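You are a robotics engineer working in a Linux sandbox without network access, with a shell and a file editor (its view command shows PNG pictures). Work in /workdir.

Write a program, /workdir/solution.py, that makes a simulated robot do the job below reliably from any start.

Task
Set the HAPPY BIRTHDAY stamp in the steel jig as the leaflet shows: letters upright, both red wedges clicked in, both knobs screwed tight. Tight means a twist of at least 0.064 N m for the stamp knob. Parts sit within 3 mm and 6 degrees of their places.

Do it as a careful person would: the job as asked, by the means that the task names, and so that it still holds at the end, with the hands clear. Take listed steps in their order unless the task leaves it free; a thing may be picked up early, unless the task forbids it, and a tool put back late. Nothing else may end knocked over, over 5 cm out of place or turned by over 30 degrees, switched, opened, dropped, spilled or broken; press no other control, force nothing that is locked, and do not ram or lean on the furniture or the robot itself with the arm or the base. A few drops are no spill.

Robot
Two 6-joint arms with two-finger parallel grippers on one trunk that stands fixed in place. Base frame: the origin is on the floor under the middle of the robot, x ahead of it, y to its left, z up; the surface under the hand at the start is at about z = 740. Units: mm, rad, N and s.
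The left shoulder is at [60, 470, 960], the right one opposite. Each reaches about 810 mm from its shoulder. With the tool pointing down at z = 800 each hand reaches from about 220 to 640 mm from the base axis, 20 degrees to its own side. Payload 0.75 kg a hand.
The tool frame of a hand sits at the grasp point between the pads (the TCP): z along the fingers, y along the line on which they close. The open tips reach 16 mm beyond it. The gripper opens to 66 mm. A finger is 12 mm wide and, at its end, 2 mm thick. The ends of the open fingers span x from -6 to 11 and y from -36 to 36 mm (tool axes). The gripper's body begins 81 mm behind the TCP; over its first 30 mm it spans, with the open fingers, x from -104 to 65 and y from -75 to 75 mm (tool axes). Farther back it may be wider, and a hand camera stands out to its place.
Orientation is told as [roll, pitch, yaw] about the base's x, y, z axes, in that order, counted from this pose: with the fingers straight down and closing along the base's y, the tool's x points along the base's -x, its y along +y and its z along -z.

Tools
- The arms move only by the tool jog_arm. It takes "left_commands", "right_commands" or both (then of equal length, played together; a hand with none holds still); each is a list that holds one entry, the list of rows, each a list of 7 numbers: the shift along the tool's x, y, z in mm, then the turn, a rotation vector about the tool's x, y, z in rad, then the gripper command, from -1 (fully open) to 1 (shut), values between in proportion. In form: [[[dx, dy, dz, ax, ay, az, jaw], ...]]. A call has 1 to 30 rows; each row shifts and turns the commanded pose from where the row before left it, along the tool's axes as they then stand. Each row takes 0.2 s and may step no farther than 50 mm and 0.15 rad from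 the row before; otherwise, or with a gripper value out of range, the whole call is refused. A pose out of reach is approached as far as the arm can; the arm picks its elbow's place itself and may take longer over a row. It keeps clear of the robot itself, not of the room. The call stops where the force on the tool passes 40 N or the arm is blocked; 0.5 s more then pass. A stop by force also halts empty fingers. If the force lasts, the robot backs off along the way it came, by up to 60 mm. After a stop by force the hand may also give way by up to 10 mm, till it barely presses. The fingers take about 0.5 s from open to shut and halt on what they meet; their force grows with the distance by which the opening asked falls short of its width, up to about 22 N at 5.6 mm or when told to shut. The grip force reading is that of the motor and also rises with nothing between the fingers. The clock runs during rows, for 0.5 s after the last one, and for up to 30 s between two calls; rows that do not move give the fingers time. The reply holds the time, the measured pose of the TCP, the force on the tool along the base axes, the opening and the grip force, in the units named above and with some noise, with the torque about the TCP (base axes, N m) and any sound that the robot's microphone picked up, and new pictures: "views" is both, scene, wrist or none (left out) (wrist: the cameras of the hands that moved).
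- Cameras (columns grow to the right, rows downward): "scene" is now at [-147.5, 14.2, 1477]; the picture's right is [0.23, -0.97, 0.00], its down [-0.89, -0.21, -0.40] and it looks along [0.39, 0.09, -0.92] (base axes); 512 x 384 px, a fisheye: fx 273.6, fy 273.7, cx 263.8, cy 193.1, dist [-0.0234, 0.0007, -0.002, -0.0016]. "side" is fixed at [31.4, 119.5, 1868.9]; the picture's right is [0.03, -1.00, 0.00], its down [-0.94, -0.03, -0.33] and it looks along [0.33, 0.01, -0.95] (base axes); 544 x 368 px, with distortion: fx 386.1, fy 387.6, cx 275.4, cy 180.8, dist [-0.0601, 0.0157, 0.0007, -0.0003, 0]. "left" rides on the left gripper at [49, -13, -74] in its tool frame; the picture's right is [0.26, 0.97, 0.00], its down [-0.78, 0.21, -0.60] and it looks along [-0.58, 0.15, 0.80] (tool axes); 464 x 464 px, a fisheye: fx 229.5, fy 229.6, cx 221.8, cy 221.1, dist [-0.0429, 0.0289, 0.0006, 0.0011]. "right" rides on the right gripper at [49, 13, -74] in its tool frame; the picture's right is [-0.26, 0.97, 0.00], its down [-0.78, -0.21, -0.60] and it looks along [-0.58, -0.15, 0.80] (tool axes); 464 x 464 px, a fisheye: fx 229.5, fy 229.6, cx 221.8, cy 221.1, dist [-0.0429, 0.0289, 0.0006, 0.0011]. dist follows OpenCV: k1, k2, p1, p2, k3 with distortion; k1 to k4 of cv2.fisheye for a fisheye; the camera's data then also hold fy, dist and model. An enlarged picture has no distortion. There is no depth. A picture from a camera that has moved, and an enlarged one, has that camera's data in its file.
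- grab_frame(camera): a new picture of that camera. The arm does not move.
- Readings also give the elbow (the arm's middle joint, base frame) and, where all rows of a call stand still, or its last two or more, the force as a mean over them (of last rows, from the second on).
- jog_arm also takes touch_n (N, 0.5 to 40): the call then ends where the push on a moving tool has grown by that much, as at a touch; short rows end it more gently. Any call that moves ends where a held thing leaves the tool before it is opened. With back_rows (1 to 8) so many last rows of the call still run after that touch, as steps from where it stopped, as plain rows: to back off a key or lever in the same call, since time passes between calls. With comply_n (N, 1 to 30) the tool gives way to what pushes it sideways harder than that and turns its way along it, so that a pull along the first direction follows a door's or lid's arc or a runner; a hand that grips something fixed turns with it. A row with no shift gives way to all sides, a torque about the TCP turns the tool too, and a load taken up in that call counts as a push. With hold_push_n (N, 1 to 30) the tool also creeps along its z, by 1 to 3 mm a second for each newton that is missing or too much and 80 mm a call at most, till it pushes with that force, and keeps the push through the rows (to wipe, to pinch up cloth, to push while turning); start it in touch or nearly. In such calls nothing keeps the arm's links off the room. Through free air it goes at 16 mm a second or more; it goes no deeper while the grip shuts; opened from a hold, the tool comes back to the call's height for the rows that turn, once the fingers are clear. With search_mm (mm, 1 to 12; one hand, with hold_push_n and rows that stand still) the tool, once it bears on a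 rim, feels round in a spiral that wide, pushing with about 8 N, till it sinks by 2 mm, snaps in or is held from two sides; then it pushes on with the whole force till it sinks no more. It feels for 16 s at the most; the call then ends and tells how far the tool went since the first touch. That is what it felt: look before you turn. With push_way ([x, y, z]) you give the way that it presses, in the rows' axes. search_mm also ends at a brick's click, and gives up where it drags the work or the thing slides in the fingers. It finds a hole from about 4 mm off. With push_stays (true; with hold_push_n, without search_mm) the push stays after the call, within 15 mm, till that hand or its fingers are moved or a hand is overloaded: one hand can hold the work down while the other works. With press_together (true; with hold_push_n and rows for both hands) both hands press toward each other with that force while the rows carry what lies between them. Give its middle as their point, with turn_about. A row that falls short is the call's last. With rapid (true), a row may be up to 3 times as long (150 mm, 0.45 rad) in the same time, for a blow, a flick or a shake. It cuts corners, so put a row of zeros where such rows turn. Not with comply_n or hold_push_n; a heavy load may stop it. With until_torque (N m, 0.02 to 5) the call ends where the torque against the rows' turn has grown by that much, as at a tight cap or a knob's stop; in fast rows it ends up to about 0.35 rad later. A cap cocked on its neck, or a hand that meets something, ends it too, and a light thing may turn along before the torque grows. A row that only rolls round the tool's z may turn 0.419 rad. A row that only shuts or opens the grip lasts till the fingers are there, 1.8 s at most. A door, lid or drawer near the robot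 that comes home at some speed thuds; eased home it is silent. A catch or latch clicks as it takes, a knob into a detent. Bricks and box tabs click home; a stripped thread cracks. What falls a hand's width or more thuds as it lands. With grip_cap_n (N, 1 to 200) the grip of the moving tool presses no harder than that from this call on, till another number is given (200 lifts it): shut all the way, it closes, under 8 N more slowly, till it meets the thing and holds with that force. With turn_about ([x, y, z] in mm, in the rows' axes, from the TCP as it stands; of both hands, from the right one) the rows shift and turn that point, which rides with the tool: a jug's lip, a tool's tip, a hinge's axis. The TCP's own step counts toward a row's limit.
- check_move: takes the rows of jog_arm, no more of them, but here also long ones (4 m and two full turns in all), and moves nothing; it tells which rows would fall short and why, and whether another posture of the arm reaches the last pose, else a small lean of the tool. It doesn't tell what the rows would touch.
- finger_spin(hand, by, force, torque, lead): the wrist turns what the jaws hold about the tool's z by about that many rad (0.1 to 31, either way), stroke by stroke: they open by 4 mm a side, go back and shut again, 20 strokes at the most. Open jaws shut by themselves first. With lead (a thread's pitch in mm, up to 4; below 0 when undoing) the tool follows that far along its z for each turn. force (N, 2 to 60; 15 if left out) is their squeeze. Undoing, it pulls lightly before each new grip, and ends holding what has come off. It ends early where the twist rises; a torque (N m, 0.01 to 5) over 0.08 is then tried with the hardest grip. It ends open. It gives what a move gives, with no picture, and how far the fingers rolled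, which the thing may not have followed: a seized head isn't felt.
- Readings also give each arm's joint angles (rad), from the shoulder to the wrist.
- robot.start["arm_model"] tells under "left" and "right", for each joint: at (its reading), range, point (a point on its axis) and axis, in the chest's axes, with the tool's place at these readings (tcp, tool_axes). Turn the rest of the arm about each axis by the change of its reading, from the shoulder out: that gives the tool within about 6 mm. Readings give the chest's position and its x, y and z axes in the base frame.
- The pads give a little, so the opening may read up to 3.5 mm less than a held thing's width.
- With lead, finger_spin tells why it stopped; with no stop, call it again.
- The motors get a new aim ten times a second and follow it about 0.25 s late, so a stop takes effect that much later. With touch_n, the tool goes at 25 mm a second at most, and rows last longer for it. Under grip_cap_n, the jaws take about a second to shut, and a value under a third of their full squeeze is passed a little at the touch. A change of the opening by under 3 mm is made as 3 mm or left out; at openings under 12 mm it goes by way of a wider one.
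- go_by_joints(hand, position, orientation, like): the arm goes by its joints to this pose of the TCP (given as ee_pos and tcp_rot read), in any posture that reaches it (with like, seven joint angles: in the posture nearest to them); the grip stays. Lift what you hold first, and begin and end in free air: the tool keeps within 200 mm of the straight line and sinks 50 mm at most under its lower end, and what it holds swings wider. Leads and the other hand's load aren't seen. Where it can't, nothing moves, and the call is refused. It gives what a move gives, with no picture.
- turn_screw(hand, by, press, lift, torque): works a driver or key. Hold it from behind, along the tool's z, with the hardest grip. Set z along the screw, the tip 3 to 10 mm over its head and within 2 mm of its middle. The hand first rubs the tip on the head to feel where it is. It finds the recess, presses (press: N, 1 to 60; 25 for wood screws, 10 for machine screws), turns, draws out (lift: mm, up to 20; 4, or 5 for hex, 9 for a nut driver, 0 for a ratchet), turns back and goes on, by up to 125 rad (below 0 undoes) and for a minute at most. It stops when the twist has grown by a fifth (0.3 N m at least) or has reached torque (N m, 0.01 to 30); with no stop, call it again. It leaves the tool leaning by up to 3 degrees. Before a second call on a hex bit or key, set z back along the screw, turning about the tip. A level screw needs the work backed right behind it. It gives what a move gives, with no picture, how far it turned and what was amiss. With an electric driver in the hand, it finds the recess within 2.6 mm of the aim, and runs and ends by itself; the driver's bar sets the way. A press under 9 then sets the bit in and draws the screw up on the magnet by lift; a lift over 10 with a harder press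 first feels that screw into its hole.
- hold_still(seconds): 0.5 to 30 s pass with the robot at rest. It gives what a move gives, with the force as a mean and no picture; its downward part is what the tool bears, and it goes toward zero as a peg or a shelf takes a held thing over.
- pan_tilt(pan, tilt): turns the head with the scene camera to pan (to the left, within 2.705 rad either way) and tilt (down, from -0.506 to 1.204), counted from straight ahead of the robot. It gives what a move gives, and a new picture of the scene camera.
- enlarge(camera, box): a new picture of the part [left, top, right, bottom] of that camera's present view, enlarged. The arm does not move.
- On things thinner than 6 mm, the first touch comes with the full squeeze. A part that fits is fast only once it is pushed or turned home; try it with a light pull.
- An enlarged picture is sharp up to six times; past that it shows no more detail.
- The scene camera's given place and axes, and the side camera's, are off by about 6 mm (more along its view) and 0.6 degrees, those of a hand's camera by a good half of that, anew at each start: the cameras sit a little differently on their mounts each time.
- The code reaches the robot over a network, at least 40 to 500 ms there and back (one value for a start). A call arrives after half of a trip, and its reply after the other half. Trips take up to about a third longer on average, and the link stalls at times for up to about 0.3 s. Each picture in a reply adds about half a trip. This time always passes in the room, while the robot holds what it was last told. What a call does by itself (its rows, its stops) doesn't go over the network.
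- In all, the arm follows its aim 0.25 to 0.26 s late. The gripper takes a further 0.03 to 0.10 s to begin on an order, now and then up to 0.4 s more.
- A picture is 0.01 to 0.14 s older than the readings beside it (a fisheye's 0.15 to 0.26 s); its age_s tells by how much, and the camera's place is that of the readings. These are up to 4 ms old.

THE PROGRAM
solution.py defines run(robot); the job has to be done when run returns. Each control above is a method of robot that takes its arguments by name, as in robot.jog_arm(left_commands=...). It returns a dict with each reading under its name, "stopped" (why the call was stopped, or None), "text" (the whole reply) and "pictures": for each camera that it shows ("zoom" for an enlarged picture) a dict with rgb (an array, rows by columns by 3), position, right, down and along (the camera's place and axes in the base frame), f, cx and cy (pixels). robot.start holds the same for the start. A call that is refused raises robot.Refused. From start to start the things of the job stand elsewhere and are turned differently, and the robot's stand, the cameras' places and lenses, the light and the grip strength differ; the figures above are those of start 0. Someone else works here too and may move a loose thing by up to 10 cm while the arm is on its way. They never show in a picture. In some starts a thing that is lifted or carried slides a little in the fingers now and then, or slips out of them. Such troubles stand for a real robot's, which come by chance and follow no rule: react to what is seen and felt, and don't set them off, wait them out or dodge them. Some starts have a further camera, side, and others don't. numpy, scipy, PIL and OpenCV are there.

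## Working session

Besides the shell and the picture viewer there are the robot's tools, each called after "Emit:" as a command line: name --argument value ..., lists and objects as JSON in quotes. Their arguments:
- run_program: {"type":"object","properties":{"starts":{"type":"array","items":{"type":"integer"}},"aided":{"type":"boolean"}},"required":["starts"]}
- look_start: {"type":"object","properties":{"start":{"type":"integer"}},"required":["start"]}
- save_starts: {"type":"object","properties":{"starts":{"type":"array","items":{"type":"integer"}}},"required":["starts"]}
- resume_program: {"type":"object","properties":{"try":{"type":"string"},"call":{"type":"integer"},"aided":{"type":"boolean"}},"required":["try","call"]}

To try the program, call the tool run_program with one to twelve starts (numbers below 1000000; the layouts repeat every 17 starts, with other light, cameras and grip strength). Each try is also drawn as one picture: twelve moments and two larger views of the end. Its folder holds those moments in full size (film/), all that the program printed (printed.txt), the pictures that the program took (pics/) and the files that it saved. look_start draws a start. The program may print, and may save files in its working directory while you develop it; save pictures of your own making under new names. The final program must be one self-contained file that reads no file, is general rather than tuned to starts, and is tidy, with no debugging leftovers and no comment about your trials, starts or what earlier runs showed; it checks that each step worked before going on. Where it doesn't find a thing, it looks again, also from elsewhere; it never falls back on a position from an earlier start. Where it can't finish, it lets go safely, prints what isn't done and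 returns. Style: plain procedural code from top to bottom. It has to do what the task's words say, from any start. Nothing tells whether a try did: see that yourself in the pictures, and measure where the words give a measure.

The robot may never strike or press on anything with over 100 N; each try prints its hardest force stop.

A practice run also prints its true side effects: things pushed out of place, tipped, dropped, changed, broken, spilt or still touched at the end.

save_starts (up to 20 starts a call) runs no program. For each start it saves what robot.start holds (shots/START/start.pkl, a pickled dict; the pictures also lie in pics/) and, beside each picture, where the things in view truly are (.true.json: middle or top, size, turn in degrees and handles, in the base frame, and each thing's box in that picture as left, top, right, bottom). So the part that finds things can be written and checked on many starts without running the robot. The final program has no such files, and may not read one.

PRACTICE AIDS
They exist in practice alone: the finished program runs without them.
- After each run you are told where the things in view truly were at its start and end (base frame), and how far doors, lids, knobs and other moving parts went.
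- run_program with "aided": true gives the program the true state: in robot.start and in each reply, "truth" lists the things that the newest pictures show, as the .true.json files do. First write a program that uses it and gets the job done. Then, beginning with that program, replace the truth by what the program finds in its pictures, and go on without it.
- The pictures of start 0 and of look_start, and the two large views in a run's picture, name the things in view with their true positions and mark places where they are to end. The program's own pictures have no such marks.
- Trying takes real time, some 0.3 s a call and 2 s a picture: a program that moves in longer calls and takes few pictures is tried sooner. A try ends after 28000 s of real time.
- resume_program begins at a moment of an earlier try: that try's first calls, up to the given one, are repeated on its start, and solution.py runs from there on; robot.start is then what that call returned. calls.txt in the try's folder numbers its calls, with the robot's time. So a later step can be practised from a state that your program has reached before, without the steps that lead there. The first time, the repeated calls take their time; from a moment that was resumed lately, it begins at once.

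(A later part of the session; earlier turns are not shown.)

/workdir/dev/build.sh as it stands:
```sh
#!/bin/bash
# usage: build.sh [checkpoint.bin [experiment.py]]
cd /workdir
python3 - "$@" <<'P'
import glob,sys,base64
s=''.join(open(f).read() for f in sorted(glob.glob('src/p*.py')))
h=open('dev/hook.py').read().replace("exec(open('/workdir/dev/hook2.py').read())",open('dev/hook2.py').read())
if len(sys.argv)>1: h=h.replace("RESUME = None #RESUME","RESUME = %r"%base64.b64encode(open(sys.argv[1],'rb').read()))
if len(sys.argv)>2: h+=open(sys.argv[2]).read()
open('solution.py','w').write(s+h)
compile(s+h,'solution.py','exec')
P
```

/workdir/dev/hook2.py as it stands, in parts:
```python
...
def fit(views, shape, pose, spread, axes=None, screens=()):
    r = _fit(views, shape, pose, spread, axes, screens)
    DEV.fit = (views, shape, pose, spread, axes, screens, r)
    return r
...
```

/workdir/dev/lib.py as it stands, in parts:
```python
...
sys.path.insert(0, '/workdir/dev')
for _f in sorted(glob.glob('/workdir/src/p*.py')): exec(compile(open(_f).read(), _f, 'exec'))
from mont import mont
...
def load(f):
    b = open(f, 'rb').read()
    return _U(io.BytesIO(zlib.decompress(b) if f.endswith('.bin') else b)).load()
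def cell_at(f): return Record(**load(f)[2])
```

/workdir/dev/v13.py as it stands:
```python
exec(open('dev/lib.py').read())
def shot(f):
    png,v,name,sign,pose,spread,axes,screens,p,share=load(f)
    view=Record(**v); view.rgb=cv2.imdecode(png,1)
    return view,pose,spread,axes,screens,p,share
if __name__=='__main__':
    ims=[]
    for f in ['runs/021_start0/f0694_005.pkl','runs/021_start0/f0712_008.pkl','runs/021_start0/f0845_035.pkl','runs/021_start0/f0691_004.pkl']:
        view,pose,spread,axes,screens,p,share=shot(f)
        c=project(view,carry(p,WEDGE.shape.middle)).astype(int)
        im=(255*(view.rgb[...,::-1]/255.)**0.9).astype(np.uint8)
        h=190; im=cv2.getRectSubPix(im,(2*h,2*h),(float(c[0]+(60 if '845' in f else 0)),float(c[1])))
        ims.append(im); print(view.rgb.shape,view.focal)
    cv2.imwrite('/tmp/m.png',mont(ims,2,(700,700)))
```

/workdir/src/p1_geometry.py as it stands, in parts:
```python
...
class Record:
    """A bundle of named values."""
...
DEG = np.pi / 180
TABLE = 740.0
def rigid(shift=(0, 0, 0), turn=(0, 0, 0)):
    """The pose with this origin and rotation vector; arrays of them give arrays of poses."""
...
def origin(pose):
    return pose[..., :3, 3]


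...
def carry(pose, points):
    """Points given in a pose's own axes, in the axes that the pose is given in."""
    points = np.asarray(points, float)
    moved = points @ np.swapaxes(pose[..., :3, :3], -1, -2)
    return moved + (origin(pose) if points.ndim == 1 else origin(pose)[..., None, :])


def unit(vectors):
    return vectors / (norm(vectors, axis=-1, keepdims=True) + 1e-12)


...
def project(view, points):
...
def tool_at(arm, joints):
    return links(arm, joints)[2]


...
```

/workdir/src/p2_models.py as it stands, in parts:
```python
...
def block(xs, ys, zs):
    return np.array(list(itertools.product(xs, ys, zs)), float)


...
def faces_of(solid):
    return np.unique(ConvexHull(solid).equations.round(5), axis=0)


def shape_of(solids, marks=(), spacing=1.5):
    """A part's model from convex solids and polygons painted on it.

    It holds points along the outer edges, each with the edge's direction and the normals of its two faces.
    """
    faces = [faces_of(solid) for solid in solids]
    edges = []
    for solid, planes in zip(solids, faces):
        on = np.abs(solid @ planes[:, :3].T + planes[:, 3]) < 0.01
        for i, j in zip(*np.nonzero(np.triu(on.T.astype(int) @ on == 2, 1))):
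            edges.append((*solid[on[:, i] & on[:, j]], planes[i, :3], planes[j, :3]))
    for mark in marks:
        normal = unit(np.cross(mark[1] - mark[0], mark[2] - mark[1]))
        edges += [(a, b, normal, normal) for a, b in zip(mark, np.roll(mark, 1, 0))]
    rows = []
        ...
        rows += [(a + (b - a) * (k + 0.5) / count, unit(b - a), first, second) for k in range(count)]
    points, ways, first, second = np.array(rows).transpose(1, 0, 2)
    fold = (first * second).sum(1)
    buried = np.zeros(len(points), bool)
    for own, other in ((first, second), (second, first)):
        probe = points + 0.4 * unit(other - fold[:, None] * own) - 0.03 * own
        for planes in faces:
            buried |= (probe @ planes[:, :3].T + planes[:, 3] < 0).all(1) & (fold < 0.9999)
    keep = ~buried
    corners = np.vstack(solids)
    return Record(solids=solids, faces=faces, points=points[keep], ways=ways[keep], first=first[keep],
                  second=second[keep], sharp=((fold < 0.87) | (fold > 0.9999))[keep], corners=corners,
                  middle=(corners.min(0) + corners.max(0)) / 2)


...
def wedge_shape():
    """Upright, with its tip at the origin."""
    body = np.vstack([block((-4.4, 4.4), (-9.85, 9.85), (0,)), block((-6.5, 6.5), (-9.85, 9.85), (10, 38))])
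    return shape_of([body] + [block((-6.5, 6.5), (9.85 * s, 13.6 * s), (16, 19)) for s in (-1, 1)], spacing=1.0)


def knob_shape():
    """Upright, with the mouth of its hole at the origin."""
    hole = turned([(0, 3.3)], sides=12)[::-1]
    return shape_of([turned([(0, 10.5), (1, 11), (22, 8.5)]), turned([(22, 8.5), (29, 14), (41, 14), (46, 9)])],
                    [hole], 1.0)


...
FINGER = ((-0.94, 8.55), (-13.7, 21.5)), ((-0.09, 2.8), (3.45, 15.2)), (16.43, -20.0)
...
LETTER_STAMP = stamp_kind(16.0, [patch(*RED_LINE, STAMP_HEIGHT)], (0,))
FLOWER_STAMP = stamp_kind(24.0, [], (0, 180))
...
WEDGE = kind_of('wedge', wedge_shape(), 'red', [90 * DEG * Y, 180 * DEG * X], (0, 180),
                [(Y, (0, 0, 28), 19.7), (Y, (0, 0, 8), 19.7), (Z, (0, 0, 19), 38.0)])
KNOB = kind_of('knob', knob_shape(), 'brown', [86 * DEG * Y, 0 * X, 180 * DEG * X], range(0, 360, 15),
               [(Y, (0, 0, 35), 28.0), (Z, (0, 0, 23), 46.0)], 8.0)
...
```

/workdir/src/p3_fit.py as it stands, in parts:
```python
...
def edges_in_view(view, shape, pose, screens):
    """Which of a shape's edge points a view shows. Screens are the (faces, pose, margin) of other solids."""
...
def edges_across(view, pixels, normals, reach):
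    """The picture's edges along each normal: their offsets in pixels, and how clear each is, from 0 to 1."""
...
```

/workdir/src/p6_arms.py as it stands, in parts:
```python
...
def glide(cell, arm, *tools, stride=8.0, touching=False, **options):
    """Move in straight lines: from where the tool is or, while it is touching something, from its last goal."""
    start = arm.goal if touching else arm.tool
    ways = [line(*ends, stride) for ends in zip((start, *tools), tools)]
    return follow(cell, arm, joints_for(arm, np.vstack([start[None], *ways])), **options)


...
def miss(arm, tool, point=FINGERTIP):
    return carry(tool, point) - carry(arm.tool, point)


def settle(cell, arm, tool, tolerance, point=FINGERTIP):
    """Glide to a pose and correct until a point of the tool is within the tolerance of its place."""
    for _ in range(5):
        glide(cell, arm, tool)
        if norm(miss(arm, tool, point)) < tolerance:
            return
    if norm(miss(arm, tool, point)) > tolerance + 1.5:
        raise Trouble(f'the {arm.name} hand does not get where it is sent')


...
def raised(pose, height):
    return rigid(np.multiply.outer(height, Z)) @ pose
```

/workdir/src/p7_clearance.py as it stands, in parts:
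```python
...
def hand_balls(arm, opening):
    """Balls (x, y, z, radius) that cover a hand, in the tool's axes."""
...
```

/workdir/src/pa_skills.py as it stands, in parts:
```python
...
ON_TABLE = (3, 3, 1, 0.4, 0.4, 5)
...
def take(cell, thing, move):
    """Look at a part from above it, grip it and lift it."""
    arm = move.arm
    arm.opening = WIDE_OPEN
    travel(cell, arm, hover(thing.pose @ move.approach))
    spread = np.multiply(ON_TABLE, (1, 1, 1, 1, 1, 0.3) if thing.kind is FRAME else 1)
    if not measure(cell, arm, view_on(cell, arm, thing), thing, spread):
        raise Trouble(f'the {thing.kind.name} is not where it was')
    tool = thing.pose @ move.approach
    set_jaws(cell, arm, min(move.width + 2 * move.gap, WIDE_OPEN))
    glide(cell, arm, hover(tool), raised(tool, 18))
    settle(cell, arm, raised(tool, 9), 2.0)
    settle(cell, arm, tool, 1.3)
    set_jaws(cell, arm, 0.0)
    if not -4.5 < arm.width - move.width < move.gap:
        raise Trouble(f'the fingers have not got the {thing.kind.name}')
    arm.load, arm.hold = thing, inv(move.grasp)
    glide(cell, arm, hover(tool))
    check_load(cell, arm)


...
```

View /tmp/m.png

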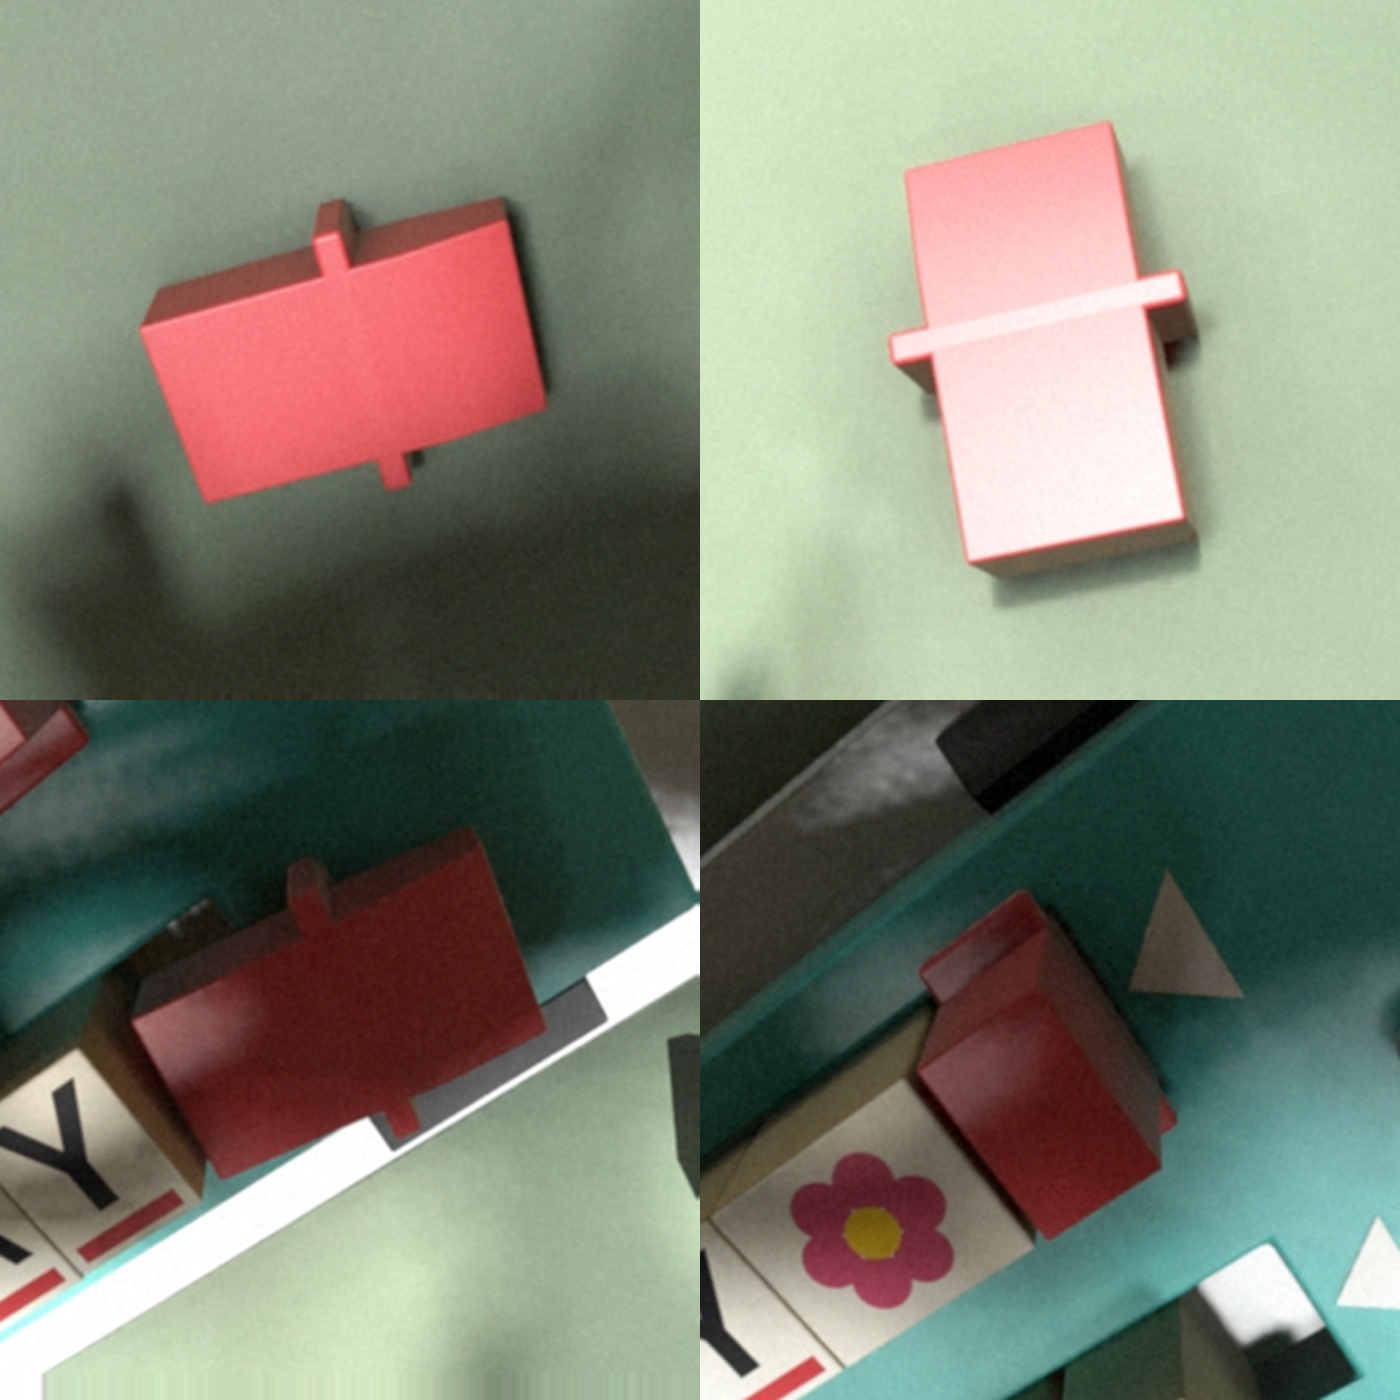

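```bash
cd /workdir && cat > dev/t_bias.py <<'P'
exec(open('dev/v13.py').read().split("if __name__")[0])
import copy
cell=cell_at('runs/021_start0/ck0691_20.bin'); arm=cell.arms[1]
for m in load('runs/021_start0/moves.pkl'):
    if m[1] in (717,718,738,739,761,762):
        b=hand_balls(arm,30); print(m[1], (carry(tool_at(arm,m[5]),b[:,:3])[:,2]-b[:,3]).min(), carry(tool_at(arm,m[5]),block((-0.94,8.55),(-15,15),(16.43,)))[:,2].min())
def inset(shape,d):
    s=copy.copy(shape); fold=(shape.first*shape.second).sum(1)
    s.points=shape.points-d*(shape.first+shape.second)*(fold<0.9999)[:,None]/(1+fold[:,None]); s.faces=[f+[0,0,0,d] for f in shape.faces]; return s
rows={}
for f in sorted(glob.glob('runs/0[12][0-9]_start0/f0*.pkl')):
    try: png,v,name,sign,pose,spread,axes,screens,p,share=load(f)
    except Exception as e: continue
    if tuple(spread)!=ON_TABLE or share<0.65: continue
    view=Record(**v); view.rgb=cv2.imdecode(png,1)
    kind={'stamp':FLOWER_STAMP if sign=='*' else LETTER_STAMP,'wedge':WEDGE,'knob':KNOB}[name]
    out=[]
    for d in (0,0.1,0.2,0.3):
        q,sh,_=fit([view],inset(kind.shape,d),p,(1,1,2,.4,.4,1),None,screens); out.append((carry(q,kind.shape.corners)[:,2].min()-TABLE,sh))
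    rows.setdefault(name,[]).append(out); 
    if name!='stamp': print(f,name,np.ravel(out))
for n,r in rows.items(): r=np.array(r); print(n,len(r),'z mean',r[...,0].mean(0),'sd',r[...,0].std(0),'share',r[...,1].mean(0))
P
python3 dev/t_bias.py
```

```text
717 740.8256712618489 741.3854617144593
718 740.7006911224923 741.2829060394131
738 740.728493828242 741.293640427228
739 740.6917040793734 741.249382154507
761 740.9445731696833 741.50650634212
762 740.8250159248076 741.3943537463639
runs/014_start0/f0098_001.pkl knob [0.83 0.71 1.63 0.75 2.42 0.76 3.21 0.8 ]
runs/014_start0/f0119_004.pkl knob [-0.05  0.76  0.68  0.8   1.41  0.81  2.16  0.83]
runs/014_start0/f0139_007.pkl knob [0.5  0.91 1.26 0.91 2.01 0.91 2.79 0.9 ]
runs/020_start0/f0657_087.pkl wedge [-2.77  0.72 -1.52  0.7  -0.35  0.71  0.75  0.72]
runs/021_start0/f0694_005.pkl wedge [-3.11  0.9  -1.98  0.94 -0.86  0.94  0.2   0.93]
runs/021_start0/f0712_008.pkl wedge [-4.14  0.71 -2.76  0.73 -1.36  0.75 -0.13  0.74]
runs/021_start0/f0733_010.pkl wedge [-3.38  0.74 -2.1   0.77 -0.83  0.77  0.31  0.75]
runs/021_start0/f0754_012.pkl wedge [-3.45  0.75 -2.2   0.75 -0.96  0.77  0.17  0.73]
stamp 26 z mean [-1.44 -0.45  0.57  1.62] sd [0.78 0.76 0.79 0.86] share [0.86 0.86 0.85 0.84]
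knob 3 z mean [0.43 1.19 1.95 2.72] sd [0.36 0.39 0.42 0.43] share [0.8  0.82 0.83 0.84]
wedge 5 z mean [-3.37 -2.11 -0.87  0.26] sd [0.45 0.4  0.32 0.29] share [0.76 0.78 0.79 0.78]
```

```bash
cd /workdir && cat > dev/m_wedge.py <<'P'
exec(open('dev/v13.py').read().split("if __name__")[0])
sh=WEDGE.shape
def key(n,p): return (abs(round(n[0],2)),abs(round(n[1],2)),round(n[2],2),round(float(n@p),1))
K1=[key(n,p) for n,p in zip(sh.first,sh.points)];K2=[key(n,p) for n,p in zip(sh.second,sh.points)]
keys=sorted(set(K1+K2)); i1=np.array([keys.index(k) for k in K1]); i2=np.array([keys.index(k) for k in K2])
fold=(sh.first*sh.second).sum(1)[:,None]
def pts(d):
    a,b=d[i1][:,None],d[i2][:,None]
    return sh.points+((a-fold*b)*sh.first+(b-fold*a)*sh.second)/(1-fold**2)
fs=['runs/020_start0/f0657_087.pkl']+['runs/021_start0/'+x for x in ('f0694_005.pkl','f0712_008.pkl','f0733_010.pkl','f0754_012.pkl','f0701_006.pkl','f0703_007.pkl','f0691_004.pkl','f0682_002.pkl')]+sorted(glob.glob('runs/020_start0/f06[678]*.pkl'))
V=[]
for f in fs:
    png,v,name,sign,pose,spread,axes,screens,p,share=load(f)
    if name!='wedge': continue
    view=Record(**v); view.rgb=cv2.imdecode(png,1); V.append((view,p,screens,tuple(spread)==ON_TABLE))
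x=np.zeros(len(keys)+6*len(V))
def pose(k,x):
    p=V[k][1]; m=carry(p,sh.middle); z=x[len(keys)+6*k:][:6]
    return rigid(m+z[:3],z[3:]*DEG)@rigid(-m)@p
for blur in (2,1.5,1,1):
    obs=[]
    for k,(view,p,screens,tab) in enumerate(V):
        q=pose(k,x); j=edges_in_view(view,sh,q,screens); P=pts(x[:len(keys)])[j]
        u=project(view,carry(q,P)); n=unit(project(view,carry(q,P+.01*sh.ways[j]))-u)[:,::-1]*(1,-1)
        off,cl=edges_across(view,u,n,6); w=cl*np.exp(-.5*(off/blur)**2); b=w.argmax(1); r=np.arange(len(j))
        obs.append((j,u+n*off[r,b][:,None],n,np.sqrt(w[r,b])))
    def res(x):
        P=pts(x[:len(keys)]); out=[x[:len(keys)]/1.0]
        for k,((view,p,s,tab),(j,U,n,w)) in enumerate(zip(V,obs)):
            q=pose(k,x); out.append(((project(view,carry(q,P[j]))-U)*n).sum(1)*w); out.append(x[len(keys)+6*k:][:6]/3)
            if tab: out.append([(q[2,3]-6.45-TABLE)/0.15, q[2,2]/0.003,q[2,1]/0.003])
        return np.concatenate(out)
    x=least_squares(res,x).x
for k,d in zip(keys,x): print(k,round(d,2),round(k[3]+d,2))
print(x[len(keys):].reshape(-1,6))
P
python3 dev/m_wedge.py
```

```text
(np.float64(0.0), np.float64(0.0), np.float64(-1.0), -16.0) -0.35 -16.35
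(np.float64(0.0), np.float64(0.0), np.float64(-1.0), 0.0) -0.69 -0.69
(np.float64(0.0), np.float64(0.0), np.float64(1.0), 19.0) -0.13 18.87
(np.float64(0.0), np.float64(0.0), np.float64(1.0), 38.0) -0.04 37.96
(np.float64(0.0), np.float64(1.0), np.float64(0.0), 9.8) -0.19 9.61
(np.float64(0.0), np.float64(1.0), np.float64(0.0), 13.6) -0.21 13.39
(np.float64(0.98), np.float64(0.0), np.float64(-0.21), 4.3) -0.16 4.14
(np.float64(1.0), np.float64(0.0), np.float64(0.0), 6.5) -0.05 6.45
[[ 0.16  0.38  2.58 -0.46 -0.01 -0.02]
 [ 0.39  1.03  2.73  0.13 -0.19  0.05]
 [ 0.27 -0.64  3.14 -0.15  0.61  0.12]
 [ 0.22 -0.55  2.77 -0.03  0.55  0.08]
 [ 0.23 -0.56  2.8   0.03  0.5   0.11]
 [ 0.32  0.91  1.58 -0.18  0.02 -0.  ]
 [-0.74  0.67  1.7   0.6  -0.22  0.32]
 [ 0.47 -0.42  1.73  0.13 -0.08 -0.14]
 [ 0.53 -0.42  1.75 -0.02 -0.11 -0.04]
 [ 0.13  0.32  1.5  -0.23  0.48 -0.12]
 [-0.3  -1.64  0.35 -0.1  -0.02 -0.12]
 [-0.31 -1.65  0.36 -0.01  0.12 -0.09]
 [-0.26 -1.55  0.8   0.21 -0.14 -0.28]
 [ 0.58 -0.46  1.86 -0.04 -0.1  -0.07]]
```

```bash
cd /workdir && cat > dev/ed.py <<'P'
def sub(f,a,b):
    import glob
    f=glob.glob('/workdir/src/'+f+'*.py')[0] if '/' not in f else f
    s=open(f).read(); assert s.count(a)==1,(f,a,s.count(a)); open(f,'w').write(s.replace(a,b))
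P
python3 - <<'P'
exec(open('dev/ed.py').read())
sub('p2','''def shape_of(solids, marks=(), spacing=1.5):
    """A part's model from convex solids and polygons painted on it.

    It holds points along the outer edges, each with the edge's direction and the normals of its two faces.
    """
    faces = [faces_of(solid) for solid in solids]
''','''def shape_of(solids, marks=(), spacing=1.5, bevel=0.15):
    """A part's model from convex solids and polygons painted on it.

    It holds points along the outer edges, each with the edge's direction and the normals of its two faces.
    The edges show a little inside the solids' own, by the bevel.
    """
    faces = [faces_of(solid) for solid in solids]
''')
sub('p2','''    keep = ~buried
    corners = np.vstack(solids)
    return Record(solids=solids, faces=faces, points''','''    keep = ~buried
    points = points - bevel * (first + second) * ((fold < 0.9999) / (1 + fold))[:, None]
    faces = [planes + (0, 0, 0, bevel) for planes in faces]
    corners = np.vstack(solids)
    return Record(solids=solids, faces=faces, points''')
sub('p2','''    body = np.vstack([block((-4.4, 4.4), (-9.85, 9.85), (0,)), block((-6.5, 6.5), (-9.85, 9.85), (10, 38))])
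    return shape_of([body] + [block((-6.5, 6.5), (9.85 * s, 13.6 * s), (16, 19)) for s in (-1, 1)], spacing=1.0)''','''    body = np.vstack([block((-4.5, 4.5), (-9.75, 9.75), (0.4,)), block((-6.55, 6.55), (-9.75, 9.75), (10, 38))])
    return shape_of([body] + [block((-6.55, 6.55), (9.75 * s, 13.55 * s), (16.1, 18.9)) for s in (-1, 1)], spacing=1.0)''')
sub('p2','"""Upright, with its tip at the origin."""','"""Upright, with the origin on the floor of the slot that it sits in."""')
sub('p2','''                    [hole], 1.0)''','''                    [hole], 1.0, 0.0)''')
sub('p2','''[(Y, (0, 0, 28), 19.7), (Y, (0, 0, 8), 19.7), (Z, (0, 0, 19), 38.0)]''','''[(Y, (0, 0, 28), 19.5), (Y, (0, 0, 8), 19.5), (Z, (0, 0, 19), 37.6)]''')
sub('p2','''(-0.1, 0))], spacing=8.0), 'teal\'''','''(-0.1, 0))], (), 8.0, 0.0), 'teal\'''')
P
cat > dev/t_flip.py <<'P'
exec(open('dev/v13.py').read().split("if __name__")[0])
FL=rigid(WEDGE.shape.middle,np.pi*X)@rigid(-WEDGE.shape.middle)
for f in sorted(glob.glob('runs/02[01]_start0/f0*.pkl')):
    png,v,name,sign,pose,spread,axes,screens,p,share=load(f)
    if name!='wedge': continue
    view=Record(**v); view.rgb=cv2.imdecode(png,1); t=time.time()
    r=[fit([view],WEDGE.shape,pose@k,spread,axes,screens) for k in (np.eye(4),FL)]
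    print(f,spread,'%.2f'%share,[('%.2f'%s,'%.1f'%(q[2,3]-TABLE)) for q,s,_ in r],'%.2fs'%(time.time()-t))
P
python3 dev/t_flip.py
```

```text
runs/020_start0/f0657_087.pkl [3.  3.  1.  0.4 0.4 5. ] 0.70 [('0.74', '6.9'), ('0.55', '7.2')] 0.09s
runs/020_start0/f0668_088.pkl [2.  0.4 2.  0.7 5.  0.7] 0.90 [('0.97', '54.8'), ('0.56', '57.1')] 0.05s
runs/020_start0/f0670_089.pkl [2.  0.4 2.  0.7 5.  0.7] 0.85 [('0.83', '54.7'), ('0.68', '93.4')] 0.06s
runs/020_start0/f0672_091.pkl [2.  0.4 2.  0.7 5.  0.7] 0.85 [('0.82', '33.5'), ('0.69', '72.0')] 0.06s
runs/020_start0/f0680_094.pkl (2, 1, 3, 1, 3, 2) 0.84 [('0.85', '9.4'), ('0.57', '48.2')] 0.07s
runs/020_start0/f0682_096.pkl (2, 1, 3, 1, 3, 2) 0.61 [('0.62', '9.9'), ('0.41', '50.1')] 0.07s
runs/020_start0/f0705_099.pkl (2, 1, 3, 1, 3, 2) 0.67 [('0.67', '9.0'), ('0.48', '48.4')] 0.07s
runs/020_start0/f0730_102.pkl (2, 1, 3, 1, 3, 2) 0.53 [('0.56', '9.3'), ('0.43', '48.3')] 0.07s
runs/020_start0/f0755_105.pkl (2, 1, 3, 1, 3, 2) 0.65 [('0.64', '8.9'), ('0.38', '48.8')] 0.07s
runs/020_start0/f0780_108.pkl (2, 1, 3, 1, 3, 2) 0.68 [('0.64', '8.9'), ('0.46', '48.2')] 0.07s
runs/021_start0/f0682_002.pkl (2, 1, 3, 1, 3, 2) 0.65 [('0.63', '10.1'), ('0.39', '49.5')] 0.07s
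runs/021_start0/f0691_004.pkl (2, 1, 3, 1, 3, 2) 0.69 [('0.67', '8.6'), ('0.36', '47.0')] 0.07s
runs/021_start0/f0694_005.pkl [3.  3.  1.  0.4 0.4 5. ] 0.90 [('0.94', '6.5'), ('0.60', '8.1')] 0.07s
runs/021_start0/f0701_006.pkl [2.  0.4 2.  0.7 5.  0.7] 0.95 [('0.96', '62.3'), ('0.51', '63.1')] 0.05s
runs/021_start0/f0703_007.pkl [2.  0.4 2.  0.7 5.  0.7] 0.93 [('0.91', '58.0'), ('0.53', '58.9')] 0.06s
runs/021_start0/f0712_008.pkl [3.  3.  1.  0.4 0.4 5. ] 0.74 [('0.77', '6.2'), ('0.49', '6.6')] 0.09s
runs/021_start0/f0733_010.pkl [3.  3.  1.  0.4 0.4 5. ] 0.75 [('0.78', '6.6'), ('0.50', '7.0')] 0.09s
runs/021_start0/f0754_012.pkl [3.  3.  1.  0.4 0.4 5. ] 0.75 [('0.77', '6.4'), ('0.51', '7.0')] 0.09s
runs/021_start0/f0777_014.pkl [3.  3.  1.  0.4 0.4 5. ] 0.60 [('0.66', '7.0'), ('0.87', '5.0')] 0.09s
runs/021_start0/f0784_015.pkl [2.  0.4 2.  0.7 5.  0.7] 0.51 [('0.51', '60.0'), ('0.89', '60.3')] 0.05s
runs/021_start0/f0786_016.pkl [2.  0.4 2.  0.7 5.  0.7] 0.77 [('0.77', '57.5'), ('0.82', '97.6')] 0.06s
runs/021_start0/f0792_018.pkl [2.  0.4 2.  0.7 5.  0.7] 0.55 [('0.59', '35.8'), ('0.56', '74.2')] 0.06s
runs/021_start0/f0803_021.pkl (2, 1, 3, 1, 3, 2) 0.46 [('0.50', '16.3'), ('0.47', '54.2')] 0.07s
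runs/021_start0/f0805_023.pkl (2, 1, 3, 1, 3, 2) 0.30 [('0.26', '18.0'), ('0.35', '51.1')] 0.07s
runs/021_start0/f0815_026.pkl (2, 1, 3, 1, 3, 2) 0.26 [('0.24', '22.8'), ('0.27', '52.1')] 0.07s
runs/021_start0/f0825_029.pkl (2, 1, 3, 1, 3, 2) 0.26 [('0.29', '15.6'), ('0.24', '55.3')] 0.07s
runs/021_start0/f0835_032.pkl (2, 1, 3, 1, 3, 2) 0.27 [('0.26', '23.2'), ('0.28', '52.5')] 0.07s
runs/021_start0/f0845_035.pkl (2, 1, 3, 1, 3, 2) 0.28 [('0.22', '20.0'), ('0.28', '52.8')] 0.08s
```

```bash
cd /workdir && python3 - <<'P'
exec(open('dev/ed.py').read())
sub('p6','''        glide(cell, arm, tool)
        if norm(miss(arm, tool, point)) < tolerance:
            return
''','''        reply = glide(cell, arm, tool)
        if norm(miss(arm, tool, point)) < tolerance or reply[arm.name + '_ft_force'][2] > 14:
            break
''')
sub('pa','''    tool = thing.pose @ move.approach
    set_jaws''','''    tool = thing.pose @ move.approach
    lift = max(TABLE + 3 - carry(tool, block(FINGER[0][0], (-15, 15), FINGER[2][:1]))[:, 2].min(), 0)
    tool = raised(tool, lift)
    set_jaws''')
sub('pa','''    arm.load, arm.hold = thing, inv(move.grasp)
''','''    arm.load, arm.hold = thing, rigid(-lift * tool[2, :3]) @ inv(move.grasp)
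''')
P
dev/build.sh runs/021_start0/ck0691_20.bin
```

```text
(no output)
```

Emit:
resume_program --try "021_start0" --call 691

```text
start 0: the program ran to its end; ended at 2257 s after 382 calls; force stops 0; side effects: none; picture: runs/022_start0/film.png
truly, at the start (base frame, mm): stamp frame middle [587.0, -183.0, 754.0], turned -84.0 degrees; flower stamp middle [552.0, 87.0, 758.0], turned 15.0 degrees; letter h stamp middle [320.0, -451.0, 758.0], turned -106.0 degrees; letter a stamp middle [310.0, -364.0, 758.0], turned -36.0 degrees; letter p stamp middle [341.0, -79.0, 758.0], turned -2.0 degrees; letter p stamp middle [457.0, 260.0, 758.0], turned -176.0 degrees; letter y stamp middle [511.0, 238.0, 758.0], turned -146.0 degrees; flower stamp middle [476.0, -264.0, 758.0], turned 123.0 degrees; letter b stamp middle [419.0, -237.0, 758.0], turned 132.0 degrees; letter i stamp middle [612.0, 127.0, 758.0], turned 81.0 degrees; letter r stamp middle [651.0, 182.0, 758.0], turned -177.0 degrees; letter t stamp middle [404.0, 212.0, 758.0], turned 139.0 degrees; letter h stamp middle [390.0, 154.0, 758.0], turned -175.0 degrees; letter d stamp middle [642.0, 353.0, 758.0], turned 180.0 degrees; letter a stamp middle [535.0, -1.0, 758.0], turned -170.0 degrees; letter y stamp middle [608.0, 50.0, 758.0], turned 114.0 degrees
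truly, at the end (base frame, mm): stamp frame middle [452.0, -33.0, 762.0], turned -90.0 degrees; flower stamp middle [473.0, -78.0, 766.0], turned -90.0 degrees; letter h stamp middle [474.0, 6.0, 766.0], turned -90.0 degrees; letter a stamp middle [473.0, -10.0, 766.0], turned -90.0 degrees; letter p stamp middle [473.0, -42.0, 766.0], turned -90.0 degrees; letter p stamp middle [473.0, -26.0, 766.0], turned -90.0 degrees; letter y stamp middle [473.0, -58.0, 766.0], turned -90.0 degrees; flower stamp middle [474.0, 26.0, 766.0], turned -90.0 degrees; letter b stamp middle [432.0, 30.0, 766.0], turned -90.0 degrees; letter i stamp middle [432.0, 14.0, 766.0], turned -90.0 degrees; letter r stamp middle [431.0, -2.0, 766.0], turned -90.0 degrees; letter t stamp middle [431.0, -18.0, 766.0], turned -90.0 degrees; letter h stamp middle [431.0, -34.0, 766.0], turned -90.0 degrees; letter d stamp middle [431.0, -50.0, 766.0], turned -90.0 degrees; letter a stamp middle [431.0, -66.0, 766.0], turned -90.0 degrees; letter y stamp middle [431.0, -83.0, 766.0], turned -90.0 degrees
.19 -0.15]
[1031 2138s]   turned 26 [ 0.48  1.24 -0.16] [0.04, 0.11, 0.03] [6.6, 6.7, -3.5]
[1035 2148s]   fit r frame share 0.65 [ 0.03 -0.32  0.1 ] [ 0.19 -0.19 -0.01] z 7.1 w 43.8
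[1035 2148s]   fit r knob share 0.89 [ 0.22 -0.   -0.49] [0.06 0.04 0.01] z 26.2 w 43.8
[1035 2148s]   height 18.09 turned 26.6 False frame [453.75 -34.42 747.08] [-0.6   1.01 -0.16]
[1038 2162s]   turned 26 [ 0.94  0.46 -0.18] [0.12, 0.01, 0.08] [4.1, 4.7, -0.5]
[1042 2171s]   fit r frame share 0.67 [-0.03  0.11 -0.18] [-0.09  0.07  0.02] z 6.9 w 44.4
[1042 2171s]   fit r knob share 0.88 [ 0.01  0.06 -0.55] [ 0.02  0.06 -0.  ] z 25.6 w 44.4
[1042 2171s]   height 17.57 turned 29.2 False frame [453.71 -34.33 746.9 ] [-0.69  1.08 -0.14]
[1045 2182s]   turned 26 [0.47 0.91 0.09] [0.14, 0.02, 0.02] [6.2, 6.4, -1.7]
[1049 2193s]   fit r frame share 0.65 [-0.14 -0.03  0.41] [ 0.25 -0.1  -0.  ] z 7.3 w 43.5
[1049 2193s]   fit r knob share 0.86 [-0.14 -0.15 -0.37] [0.01 0.01 0.  ] z 25.3 w 43.5
[1049 2193s]   height 17.22 turned 31.8 False frame [453.59 -34.3  747.3 ] [-0.45  0.98 -0.14]
[1052 2203s]   turned 26 [ 1.22  1.07 -0.35] [0.13, -0.29, 0.06] [-0.4, 0.5, -1.2]
[1056 2214s]   fit r frame share 0.63 [-0.26 -0.26  0.27] [ 0.23  0.21 -0.11] z 7.6 w 43.8
[1056 2214s]   fit r knob share 0.84 [ 0.35 -0.51 -0.34] [-0.01 -0.06 -0.  ] z 24.9 w 43.8
[1056 2214s]   height 17.01 turned 34.4 False frame [453.27 -34.5  747.58] [-0.21  1.19 -0.25]
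[1059 2227s]   turned 26 [ 1.1  -0.22  0.05] [-0.05, 0.2, 0.1] [9.7, 10.6, 1.2]
[1063 2237s]   fit r frame share 0.70 [ 0.08  0.44 -0.63] [-0.38 -0.25  0.19] z 6.9 w 44.4
[1063 2237s]   fit r knob share 0.85 [-0.28  0.48 -0.59] [-0.05  0.06  0.  ] z 24.4 w 44.4
[1063 2237s]   height 16.39 turned 37.0 False frame [453.41 -34.16 746.95] [-0.6   0.93 -0.06]
[1066 2243s] REPLY jog_arm {'until_torque': 0.1} stopped in row 4 (right hand): the torque grew by the amount asked; the commanded pose is now the measured one ['stopped in row 4 (right hand): the torque grew by the amount asked; the commanded pose is now the measured one']
[1067 2244s]   final 3 [0.11, -0.38, 0.33]
[1067 2244s]   turned 6 [ 0.73 -0.    0.15] [0.11, -0.38, 0.33] [-11.7, -10.5, 5.0]
[1071 2250s]   fit r frame share 0.67 [ 0.21 -0.13  0.24] [ 0.08 -0.06 -0.08] z 7.2 w 43.8
[1071 2250s]   fit r knob share 0.86 [-0.09  0.05 -0.02] [ 0.04 -0.05 -0.  ] z 24.3 w 43.8
[1071 2250s]   height 16.28 turned 37.6 True frame [453.64 -34.26 747.19] [-0.51  0.88 -0.14]
[1073 2257s] end; real 409 s
```

```bash
cd /workdir && grep -vE "fit [lr] (frame|knob) share" runs/022_start0/printed.txt | cut -c1-170 | head -130
```

```text
[691 0s] STEP 20 insert_wedge -21.0
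[691 0s] PLAN wedge None [ 408. -390.] ('right', 'tilt 0', np.float64(37.6), 4.5, False, array([ 309., -149.]), 9.6)
[694 1324s]   fit r wedge share 0.94 [ 0.06 -0.46  0.32] [-0.27 -0.26  0.39] z 6.8 w 65.8
[701 1336s]   fit r wedgeH share 0.96 [0.19 0.22 0.3 ] [ 0.8  -0.31  0.1 ] z 59.4 w 36.5
[703 1339s]   fit r wedgeH share 0.91 [ 0.23 -0.06 -0.19] [0.2 0.6 0.2] z 59.8 w 36.5
[710 1352s] PLAN wedge None [ 309. -149.] ('right', 'tilt 45', np.float64(19.5), 4.5, True, array([432., -99.]), 5.7)
[712 1357s]   fit r wedge share 0.78 [ 2.94  1.67 -0.08] [-0.44 -0.26 -0.03] z 6.3 w 65.5
[719 1369s]   fit r wedgeH share 0.98 [ 1.16 -0.21  0.05] [-0.27 -0.46 -0.35] z 59.7 w 18.6
[721 1375s]   fit r wedgeH share 0.89 [0.   0.19 0.13] [ 0.24 -0.58  0.12] z 51.7 w 18.6
[724 1379s]   fit r wedgeH share 0.84 [-0.08  0.    0.09] [-0.5   0.07 -0.11] z 35.2 w 18.6
[726 1384s]     glide 3 miss [0.48 0.8  1.4 ] [-0.16 -0.    0.02] [-9.6, -4.9, 4.4]
[727 1386s]     glide 1 miss [-0.23  0.06 -1.43] [-0.22 -0.17 -0.02] [-9.7, -8.0, 8.8]
[732 1392s]   fit r wedge share 0.85 [ 1.19 -0.64  0.24] [0.45 0.7  0.01] z 9.7 w 65.5
[732 1392s] WEDGE [[  1.     0.01   0.01  65.38]
 [ -0.01   1.    -0.01 -20.84]
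 [ -0.01   0.01   1.     1.24]]
[732 1392s] STEP 21 press_wedge -21.0
[734 1397s]   fit r wedge share 0.64 [-0.54 -0.31  0.12] [-0.34 -0.77  0.3 ] z 9.8 w 65.5
[739 1405s] PRESS 6 [ 0.19 -0.49  0.47] [-4.6, -4.5, 9.9] [ 0.09 -0.03  0.1 ]
[740 1407s] REPLY jog_arm {} None ['heard: snap']
[740 1407s] PRESS 11 [ 0.73 -0.15  1.47] [0.1, 1.2, 13.5] [-0.09 -0.21  0.1 ]
[744 1412s]   fit r wedge share 0.69 [ 0.16  0.41 -0.68] [-0.08 -0.57  0.22] z 9.1 w 65.8
[744 1412s] WEDGE [[  1.    -0.    -0.    64.92]
 [  0.     1.     0.01 -20.86]
 [  0.    -0.01   1.     0.55]]
[744 1412s] STEP 22 mount_knob -96.0
[744 1412s] PLAN knob None [264. -39.] ('right', 'tilt 31', np.float64(28.0), 4.5, True, array([454.,  61.]), 3.6)
[754 1428s]     settle 5 [-0.17 -0.87 -1.02] [-0.09 -0.01 -0.03]
[757 1432s]   fit r knobH share 0.86 [ 0.07  0.11 -0.65] [-0.22 -0.1  -0.11] z 55.2 w 26.7
[759 1439s]   fit r knobH share 0.97 [-0.28  0.03 -0.28] [-0.36  0.57 -0.53] z 58.6 w 26.4
[762 1442s]   fit r knobH share 0.96 [-0.18 -0.16 -0.15] [-0.   -0.08  0.01] z 42.8 w 26.4
[765 1449s]     glide 10 miss [-0.44  0.26 -2.85] [-0.13  0.03 -0.2 ] [-5.7, -12.0, 7.4]
[770 1456s] KNOB [[  0.51   0.86   0.   -95.85]
 [ -0.86   0.51   0.01   0.25]
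 [  0.01  -0.01   1.    22.83]]
[770 1456s] STEP 23 tighten_knob -96.0
[770 1456s] STROKE left 30 1.4787793334710982e-06
[774 1470s]   height 22.23 turned 0.0 False frame [453.37 -34.7  746.96] [ 0.08 -0.57 -0.33]
[779 1485s]   turned 26 [-0.66 -0.96  0.02] [-0.34, -0.21, 0.05] [-3.1, 4.0, 0.4]
[783 1495s]   height 22.08 turned 2.6 False frame [453.3  -34.74 746.23] [ 0.21  0.61 -0.02]
[787 1508s]   turned 26 [ 0.22 -2.13 -0.6 ] [0.09, 0.14, 0.04] [0.6, -0.9, 2.5]
[791 1518s]   height 21.89 turned 5.2 False frame [453.9  -34.63 745.17] [0.6  0.85 0.05]
[795 1532s]   turned 26 [ 0.27 -1.71  0.7 ] [0.28, -0.06, 0.03] [5.1, -4.4, 5.3]
[799 1542s]   height 21.46 turned 7.8 False frame [454.02 -34.9  744.9 ] [0.82 1.04 0.04]
[803 1555s]   turned 26 [ 0.72 -2.7   1.13] [-0.14, -0.21, 0.04] [-16.1, 17.0, 0.6]
[807 1565s]   height 21.00 turned 10.4 False frame [454.14 -35.03 744.63] [0.93 1.1  0.02]
[811 1579s]   turned 26 [ 0.54 -1.63  1.9 ] [-0.09, -0.11, 0.07] [0.5, -0.8, 5.0]
[815 1589s]   height 20.56 turned 13.0 False frame [454.09 -35.55 744.52] [ 1.03  1.   -0.08]
[818 1594s] REPLY jog_arm {'until_torque': 0.1} stopped in row 3 (left hand): the torque grew by the amount asked; the commanded pose is now the measured one ['stopped in
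[819 1596s]   final 2 [-0.29, -0.48, 0.0]
[819 1596s]   turned 5 [ 0.69 -0.98  0.38] [-0.29, -0.48, 0.0] [-16.9, 16.5, 5.2]
[823 1602s]   height 20.51 turned 13.5 True frame [454.19 -35.36 744.48] [ 1.14  1.08 -0.17]
[826 1615s]   turned 26 [ 1.19 -2.79  0.89] [-0.22, -0.33, 0.07] [-9.8, 10.9, -0.5]
[830 1625s]   height 19.96 turned 16.1 False frame [453.22 -34.38 744.77] [ 1.05  0.85 -0.14]
[833 1630s] REPLY jog_arm {'until_torque': 0.1} stopped in row 5 (left hand): the torque grew by the amount asked; the commanded pose is now the measured one ['stopped in
[834 1632s]   final 4 [0.1, 0.21, 0.04]
[834 1632s]   turned 7 [-0.29 -0.88  0.01] [0.1, 0.21, 0.04] [-7.3, 5.6, 6.2]
[838 1638s]   height 19.88 turned 16.8 True frame [453.96 -35.07 744.54] [ 1.15  0.92 -0.23]
[842 1652s]   turned 26 [ 1.13 -2.94  0.94] [0.38, 0.32, 0.05] [13.3, -13.4, 6.7]
[846 1661s]   height 19.48 turned 19.4 False frame [453.6  -34.77 744.4 ] [ 1.19  0.88 -0.29]
[851 1678s]   turned 26 [ 0.96 -2.53  0.95] [0.28, 0.19, 0.08] [8.3, -6.7, 5.7]
[855 1688s]   height 18.97 turned 22.0 False frame [453.72 -35.15 744.37] [ 1.32  0.75 -0.2 ]
[858 1695s] REPLY jog_arm {'until_torque': 0.1} stopped in row 10 (left hand): the torque grew by the amount asked; the commanded pose is now the measured one ['stopped i
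[859 1697s]   final 8 [-0.34, -0.38, 0.01]
[859 1697s]   turned 11 [ 0.5  -1.05 -0.03] [-0.34, -0.38, 0.01] [-15.6, 15.3, 6.4]
[863 1704s]   height 18.75 turned 23.1 True frame [454.05 -35.11 743.97] [ 1.39  0.71 -0.16]
[867 1719s]   turned 26 [ 1.   -3.42  1.52] [0.26, 0.13, 0.02] [1.2, -0.3, 3.7]
[871 1729s]   height 18.42 turned 25.7 False frame [454.19 -35.06 743.96] [ 1.41  0.75 -0.13]
[875 1735s]     settle 4 [ 0.39 -0.03  0.23] [-0.1   0.01 -0.13]
[877 1745s]   turned 26 [ 1.32 -3.02  0.22] [-0.09, -0.22, 0.02] [-11.1, 13.0, 2.0]
[881 1755s]   height 17.97 turned 28.3 False frame [454.05 -34.92 744.23] [ 1.42  0.83 -0.07]
[884 1768s]   turned 26 [ 1.11 -2.97  1.47] [0.33, 0.33, 0.04] [11.0, -9.0, 7.9]
[888 1779s]   height 17.52 turned 30.9 False frame [453.91 -35.11 744.19] [1.39 0.7  0.01]
[891 1789s]   turned 26 [ 0.47 -3.13 -0.38] [0.04, -0.08, 0.02] [5.1, -3.6, 4.8]
[895 1799s]   height 17.18 turned 33.5 False frame [453.7  -34.82 744.28] [ 1.35  0.71 -0.15]
[898 1805s] REPLY jog_arm {'until_torque': 0.1} stopped in row 5 (left hand): the torque grew by the amount asked; the commanded pose is now the measured one ['stopped in
[899 1807s]   final 4 [-0.38, -0.21, 0.04]
[899 1807s]   turned 7 [ 0.81 -0.7   0.16] [-0.38, -0.21, 0.04] [-15.7, 14.9, 4.8]
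[903 1813s]   height 17.04 turned 34.2 True frame [454.   -34.87 744.32] [ 1.43  0.74 -0.19]
[904 1816s] STEP 24 mount_knob 96.0
[904 1816s] PLAN knob None [680. 227.] ('left', 'tilt 35', np.float64(46.0), 4.5, False, array([288.,  32.]), 7.0)
[914 1834s]   fit l knobH share 0.65 [0.31 0.55 0.15] [-0.96 -1.35 -0.49] z 53.2 w 45.2
[916 1841s]   fit l knobH share 0.64 [-0.04 -0.   -0.04] [-0.19 -5.87  0.16] z 54.5 w 45.2
[923 1854s] PLAN knob None [288.  32.] ('right', 'tilt 51', np.float64(28.0), 4.5, True, array([ 454., -131.]), 3.1)
[933 1877s]   fit r knobH share 0.92 [ 1.28 -0.1  -0.41] [-0.   -0.49  0.  ] z 56.0 w 26.4
[935 1884s]   fit r knobH share 0.96 [ 0.25 -0.07  0.11] [-0.18  0.73 -0.05] z 55.8 w 26.4
[940 1891s]     settle 5 [0.27 1.56 0.54] [0.38 0.12 0.14]
[941 1891s]   fit r knobH share 0.98 [ 0.05  0.   -0.2 ] [ 0.02 -0.21 -0.13] z 41.2 w 26.4
[946 1898s]     settle 5 [ 1.95 -0.37  0.64] [ 0.4  -0.12  0.16]
[952 1907s] KNOB [[ 0.96 -0.27 -0.01 95.75]
 [ 0.27  0.96 -0.03 -0.73]
 [ 0.01  0.03  1.   22.93]]
[952 1907s] STEP 25 tighten_knob 96.0
[952 1907s] STROKE right 30 0.0
[955 1915s]   height 22.23 turned 0.0 False frame [453.19 -34.64 747.66] [-0.18  1.91 -0.19]
[958 1928s]   turned 26 [ 1.39 -0.06  1.19] [-0.07, 0.15, 0.06] [7.7, 10.8, -3.3]
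[962 1938s]   height 21.77 turned 2.6 False frame [453.45 -34.21 746.92] [-0.66  1.38 -0.11]
[965 1950s]   turned 26 [1.04 1.13 0.33] [0.04, 0.2, 0.0] [10.7, 9.7, 0.2]
[969 1960s]   height 21.50 turned 5.2 False frame [453.3  -34.3  747.01] [-0.53  1.31 -0.15]
[972 1972s]   turned 26 [0.62 0.85 0.48] [0.02, 0.18, 0.02] [12.3, 11.2, -1.3]
[976 1982s]   height 21.20 turned 7.8 False frame [453.61 -34.21 747.44] [-0.3   1.26 -0.13]
[979 1993s]   turned 26 [0.84 1.01 0.32] [-0.07, 0.26, 0.06] [12.3, 11.9, -0.6]
[983 2004s]   height 20.59 turned 10.4 False frame [453.5  -34.37 747.44] [-0.46  1.21 -0.15]
[988 2018s]   turned 26 [ 0.53  0.96 -0.03] [-0.08, 0.21, 0.03] [11.9, 11.6, 0.6]
[992 2028s]   height 20.26 turned 13.0 False frame [453.59 -34.3  747.6 ] [-0.28  1.27 -0.12]
[995 2033s] REPLY jog_arm {'until_torque': 0.1} stopped in row 4 (right hand): the torque grew by the amount asked; the commanded pose is now the measured one ['stopped i
[996 2035s]   final 3 [0.3, -0.15, 0.01]
[996 2035s]   turned 6 [ 1.75 -0.07  0.34] [0.3, -0.15, 0.01] [-10.1, -8.3, 3.7]
[1000 2040s]   height 20.33 turned 13.6 True frame [453.55 -34.59 747.52] [-0.18  1.7  -0.2 ]
[1003 2051s]   turned 26 [ 1.33 -0.09 -0.03] [-0.04, 0.02, 0.06] [3.1, 5.1, -3.2]
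[1007 2061s]   height 19.81 turned 16.2 False frame [453.79 -34.23 747.13] [-0.52  1.42 -0.11]
[1010 2072s]   turned 26 [ 1.39  0.31 -0.86] [0.2, 0.01, 0.01] [5.1, 5.3, -1.2]
[1014 2082s]   height 19.31 turned 18.8 False frame [453.91 -34.47 747.18] [-0.56  1.2  -0.16]
[1017 2094s]   turned 26 [0.95 0.85 1.01] [0.3, -0.18, 0.11] [1.0, 3.0, -0.1]
[1021 2104s]   height 18.84 turned 21.4 False frame [453.77 -34.33 747.17] [-0.56  1.25 -0.15]
[1024 2118s]   turned 26 [0.66 0.82 0.01] [-0.01, 0.17, 0.05] [8.8, 8.5, 1.1]
[1028 2127s]   height 18.35 turned 24.0 False frame [453.68 -34.15 746.98] [-0.8   1.19 -0.15]
[1031 2138s]   turned 26 [ 0.48  1.24 -0.16] [0.04, 0.11, 0.03] [6.6, 6.7, -3.5]
[1035 2148s]   height 18.09 turned 26.6 False frame [453.75 -34.42 747.08] [-0.6   1.01 -0.16]
[1038 2162s]   turned 26 [ 0.94  0.46 -0.18] [0.12, 0.01, 0.08] [4.1, 4.7, -0.5]
[1042 2171s]   height 17.57 turned 29.2 False frame [453.71 -34.33 746.9 ] [-0.69  1.08 -0.14]
[1045 2182s]   turned 26 [0.47 0.91 0.09] [0.14, 0.02, 0.02] [6.2, 6.4, -1.7]
[1049 2193s]   height 17.22 turned 31.8 False frame [453.59 -34.3  747.3 ] [-0.45  0.98 -0.14]
[1052 2203s]   turned 26 [ 1.22  1.07 -0.35] [0.13, -0.29, 0.06] [-0.4, 0.5, -1.2]
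[1056 2214s]   height 17.01 turned 34.4 False frame [453.27 -34.5  747.58] [-0.21  1.19 -0.25]
[1059 2227s]   turned 26 [ 1.1  -0.22  0.05] [-0.05, 0.2, 0.1] [9.7, 10.6, 1.2]
[1063 2237s]   height 16.39 turned 37.0 False frame [453.41 -34.16 746.95] [-0.6   0.93 -0.06]
[1066 2243s] REPLY jog_arm {'until_torque': 0.1} stopped in row 4 (right hand): the torque grew by the amount asked; the commanded pose is now the measured one ['stopped 
[1067 2244s]   final 3 [0.11, -0.38, 0.33]
[1067 2244s]   turned 6 [ 0.73 -0.    0.15] [0.11, -0.38, 0.33] [-11.7, -10.5, 5.0]
```

View /workdir/runs/022_start0/film.png

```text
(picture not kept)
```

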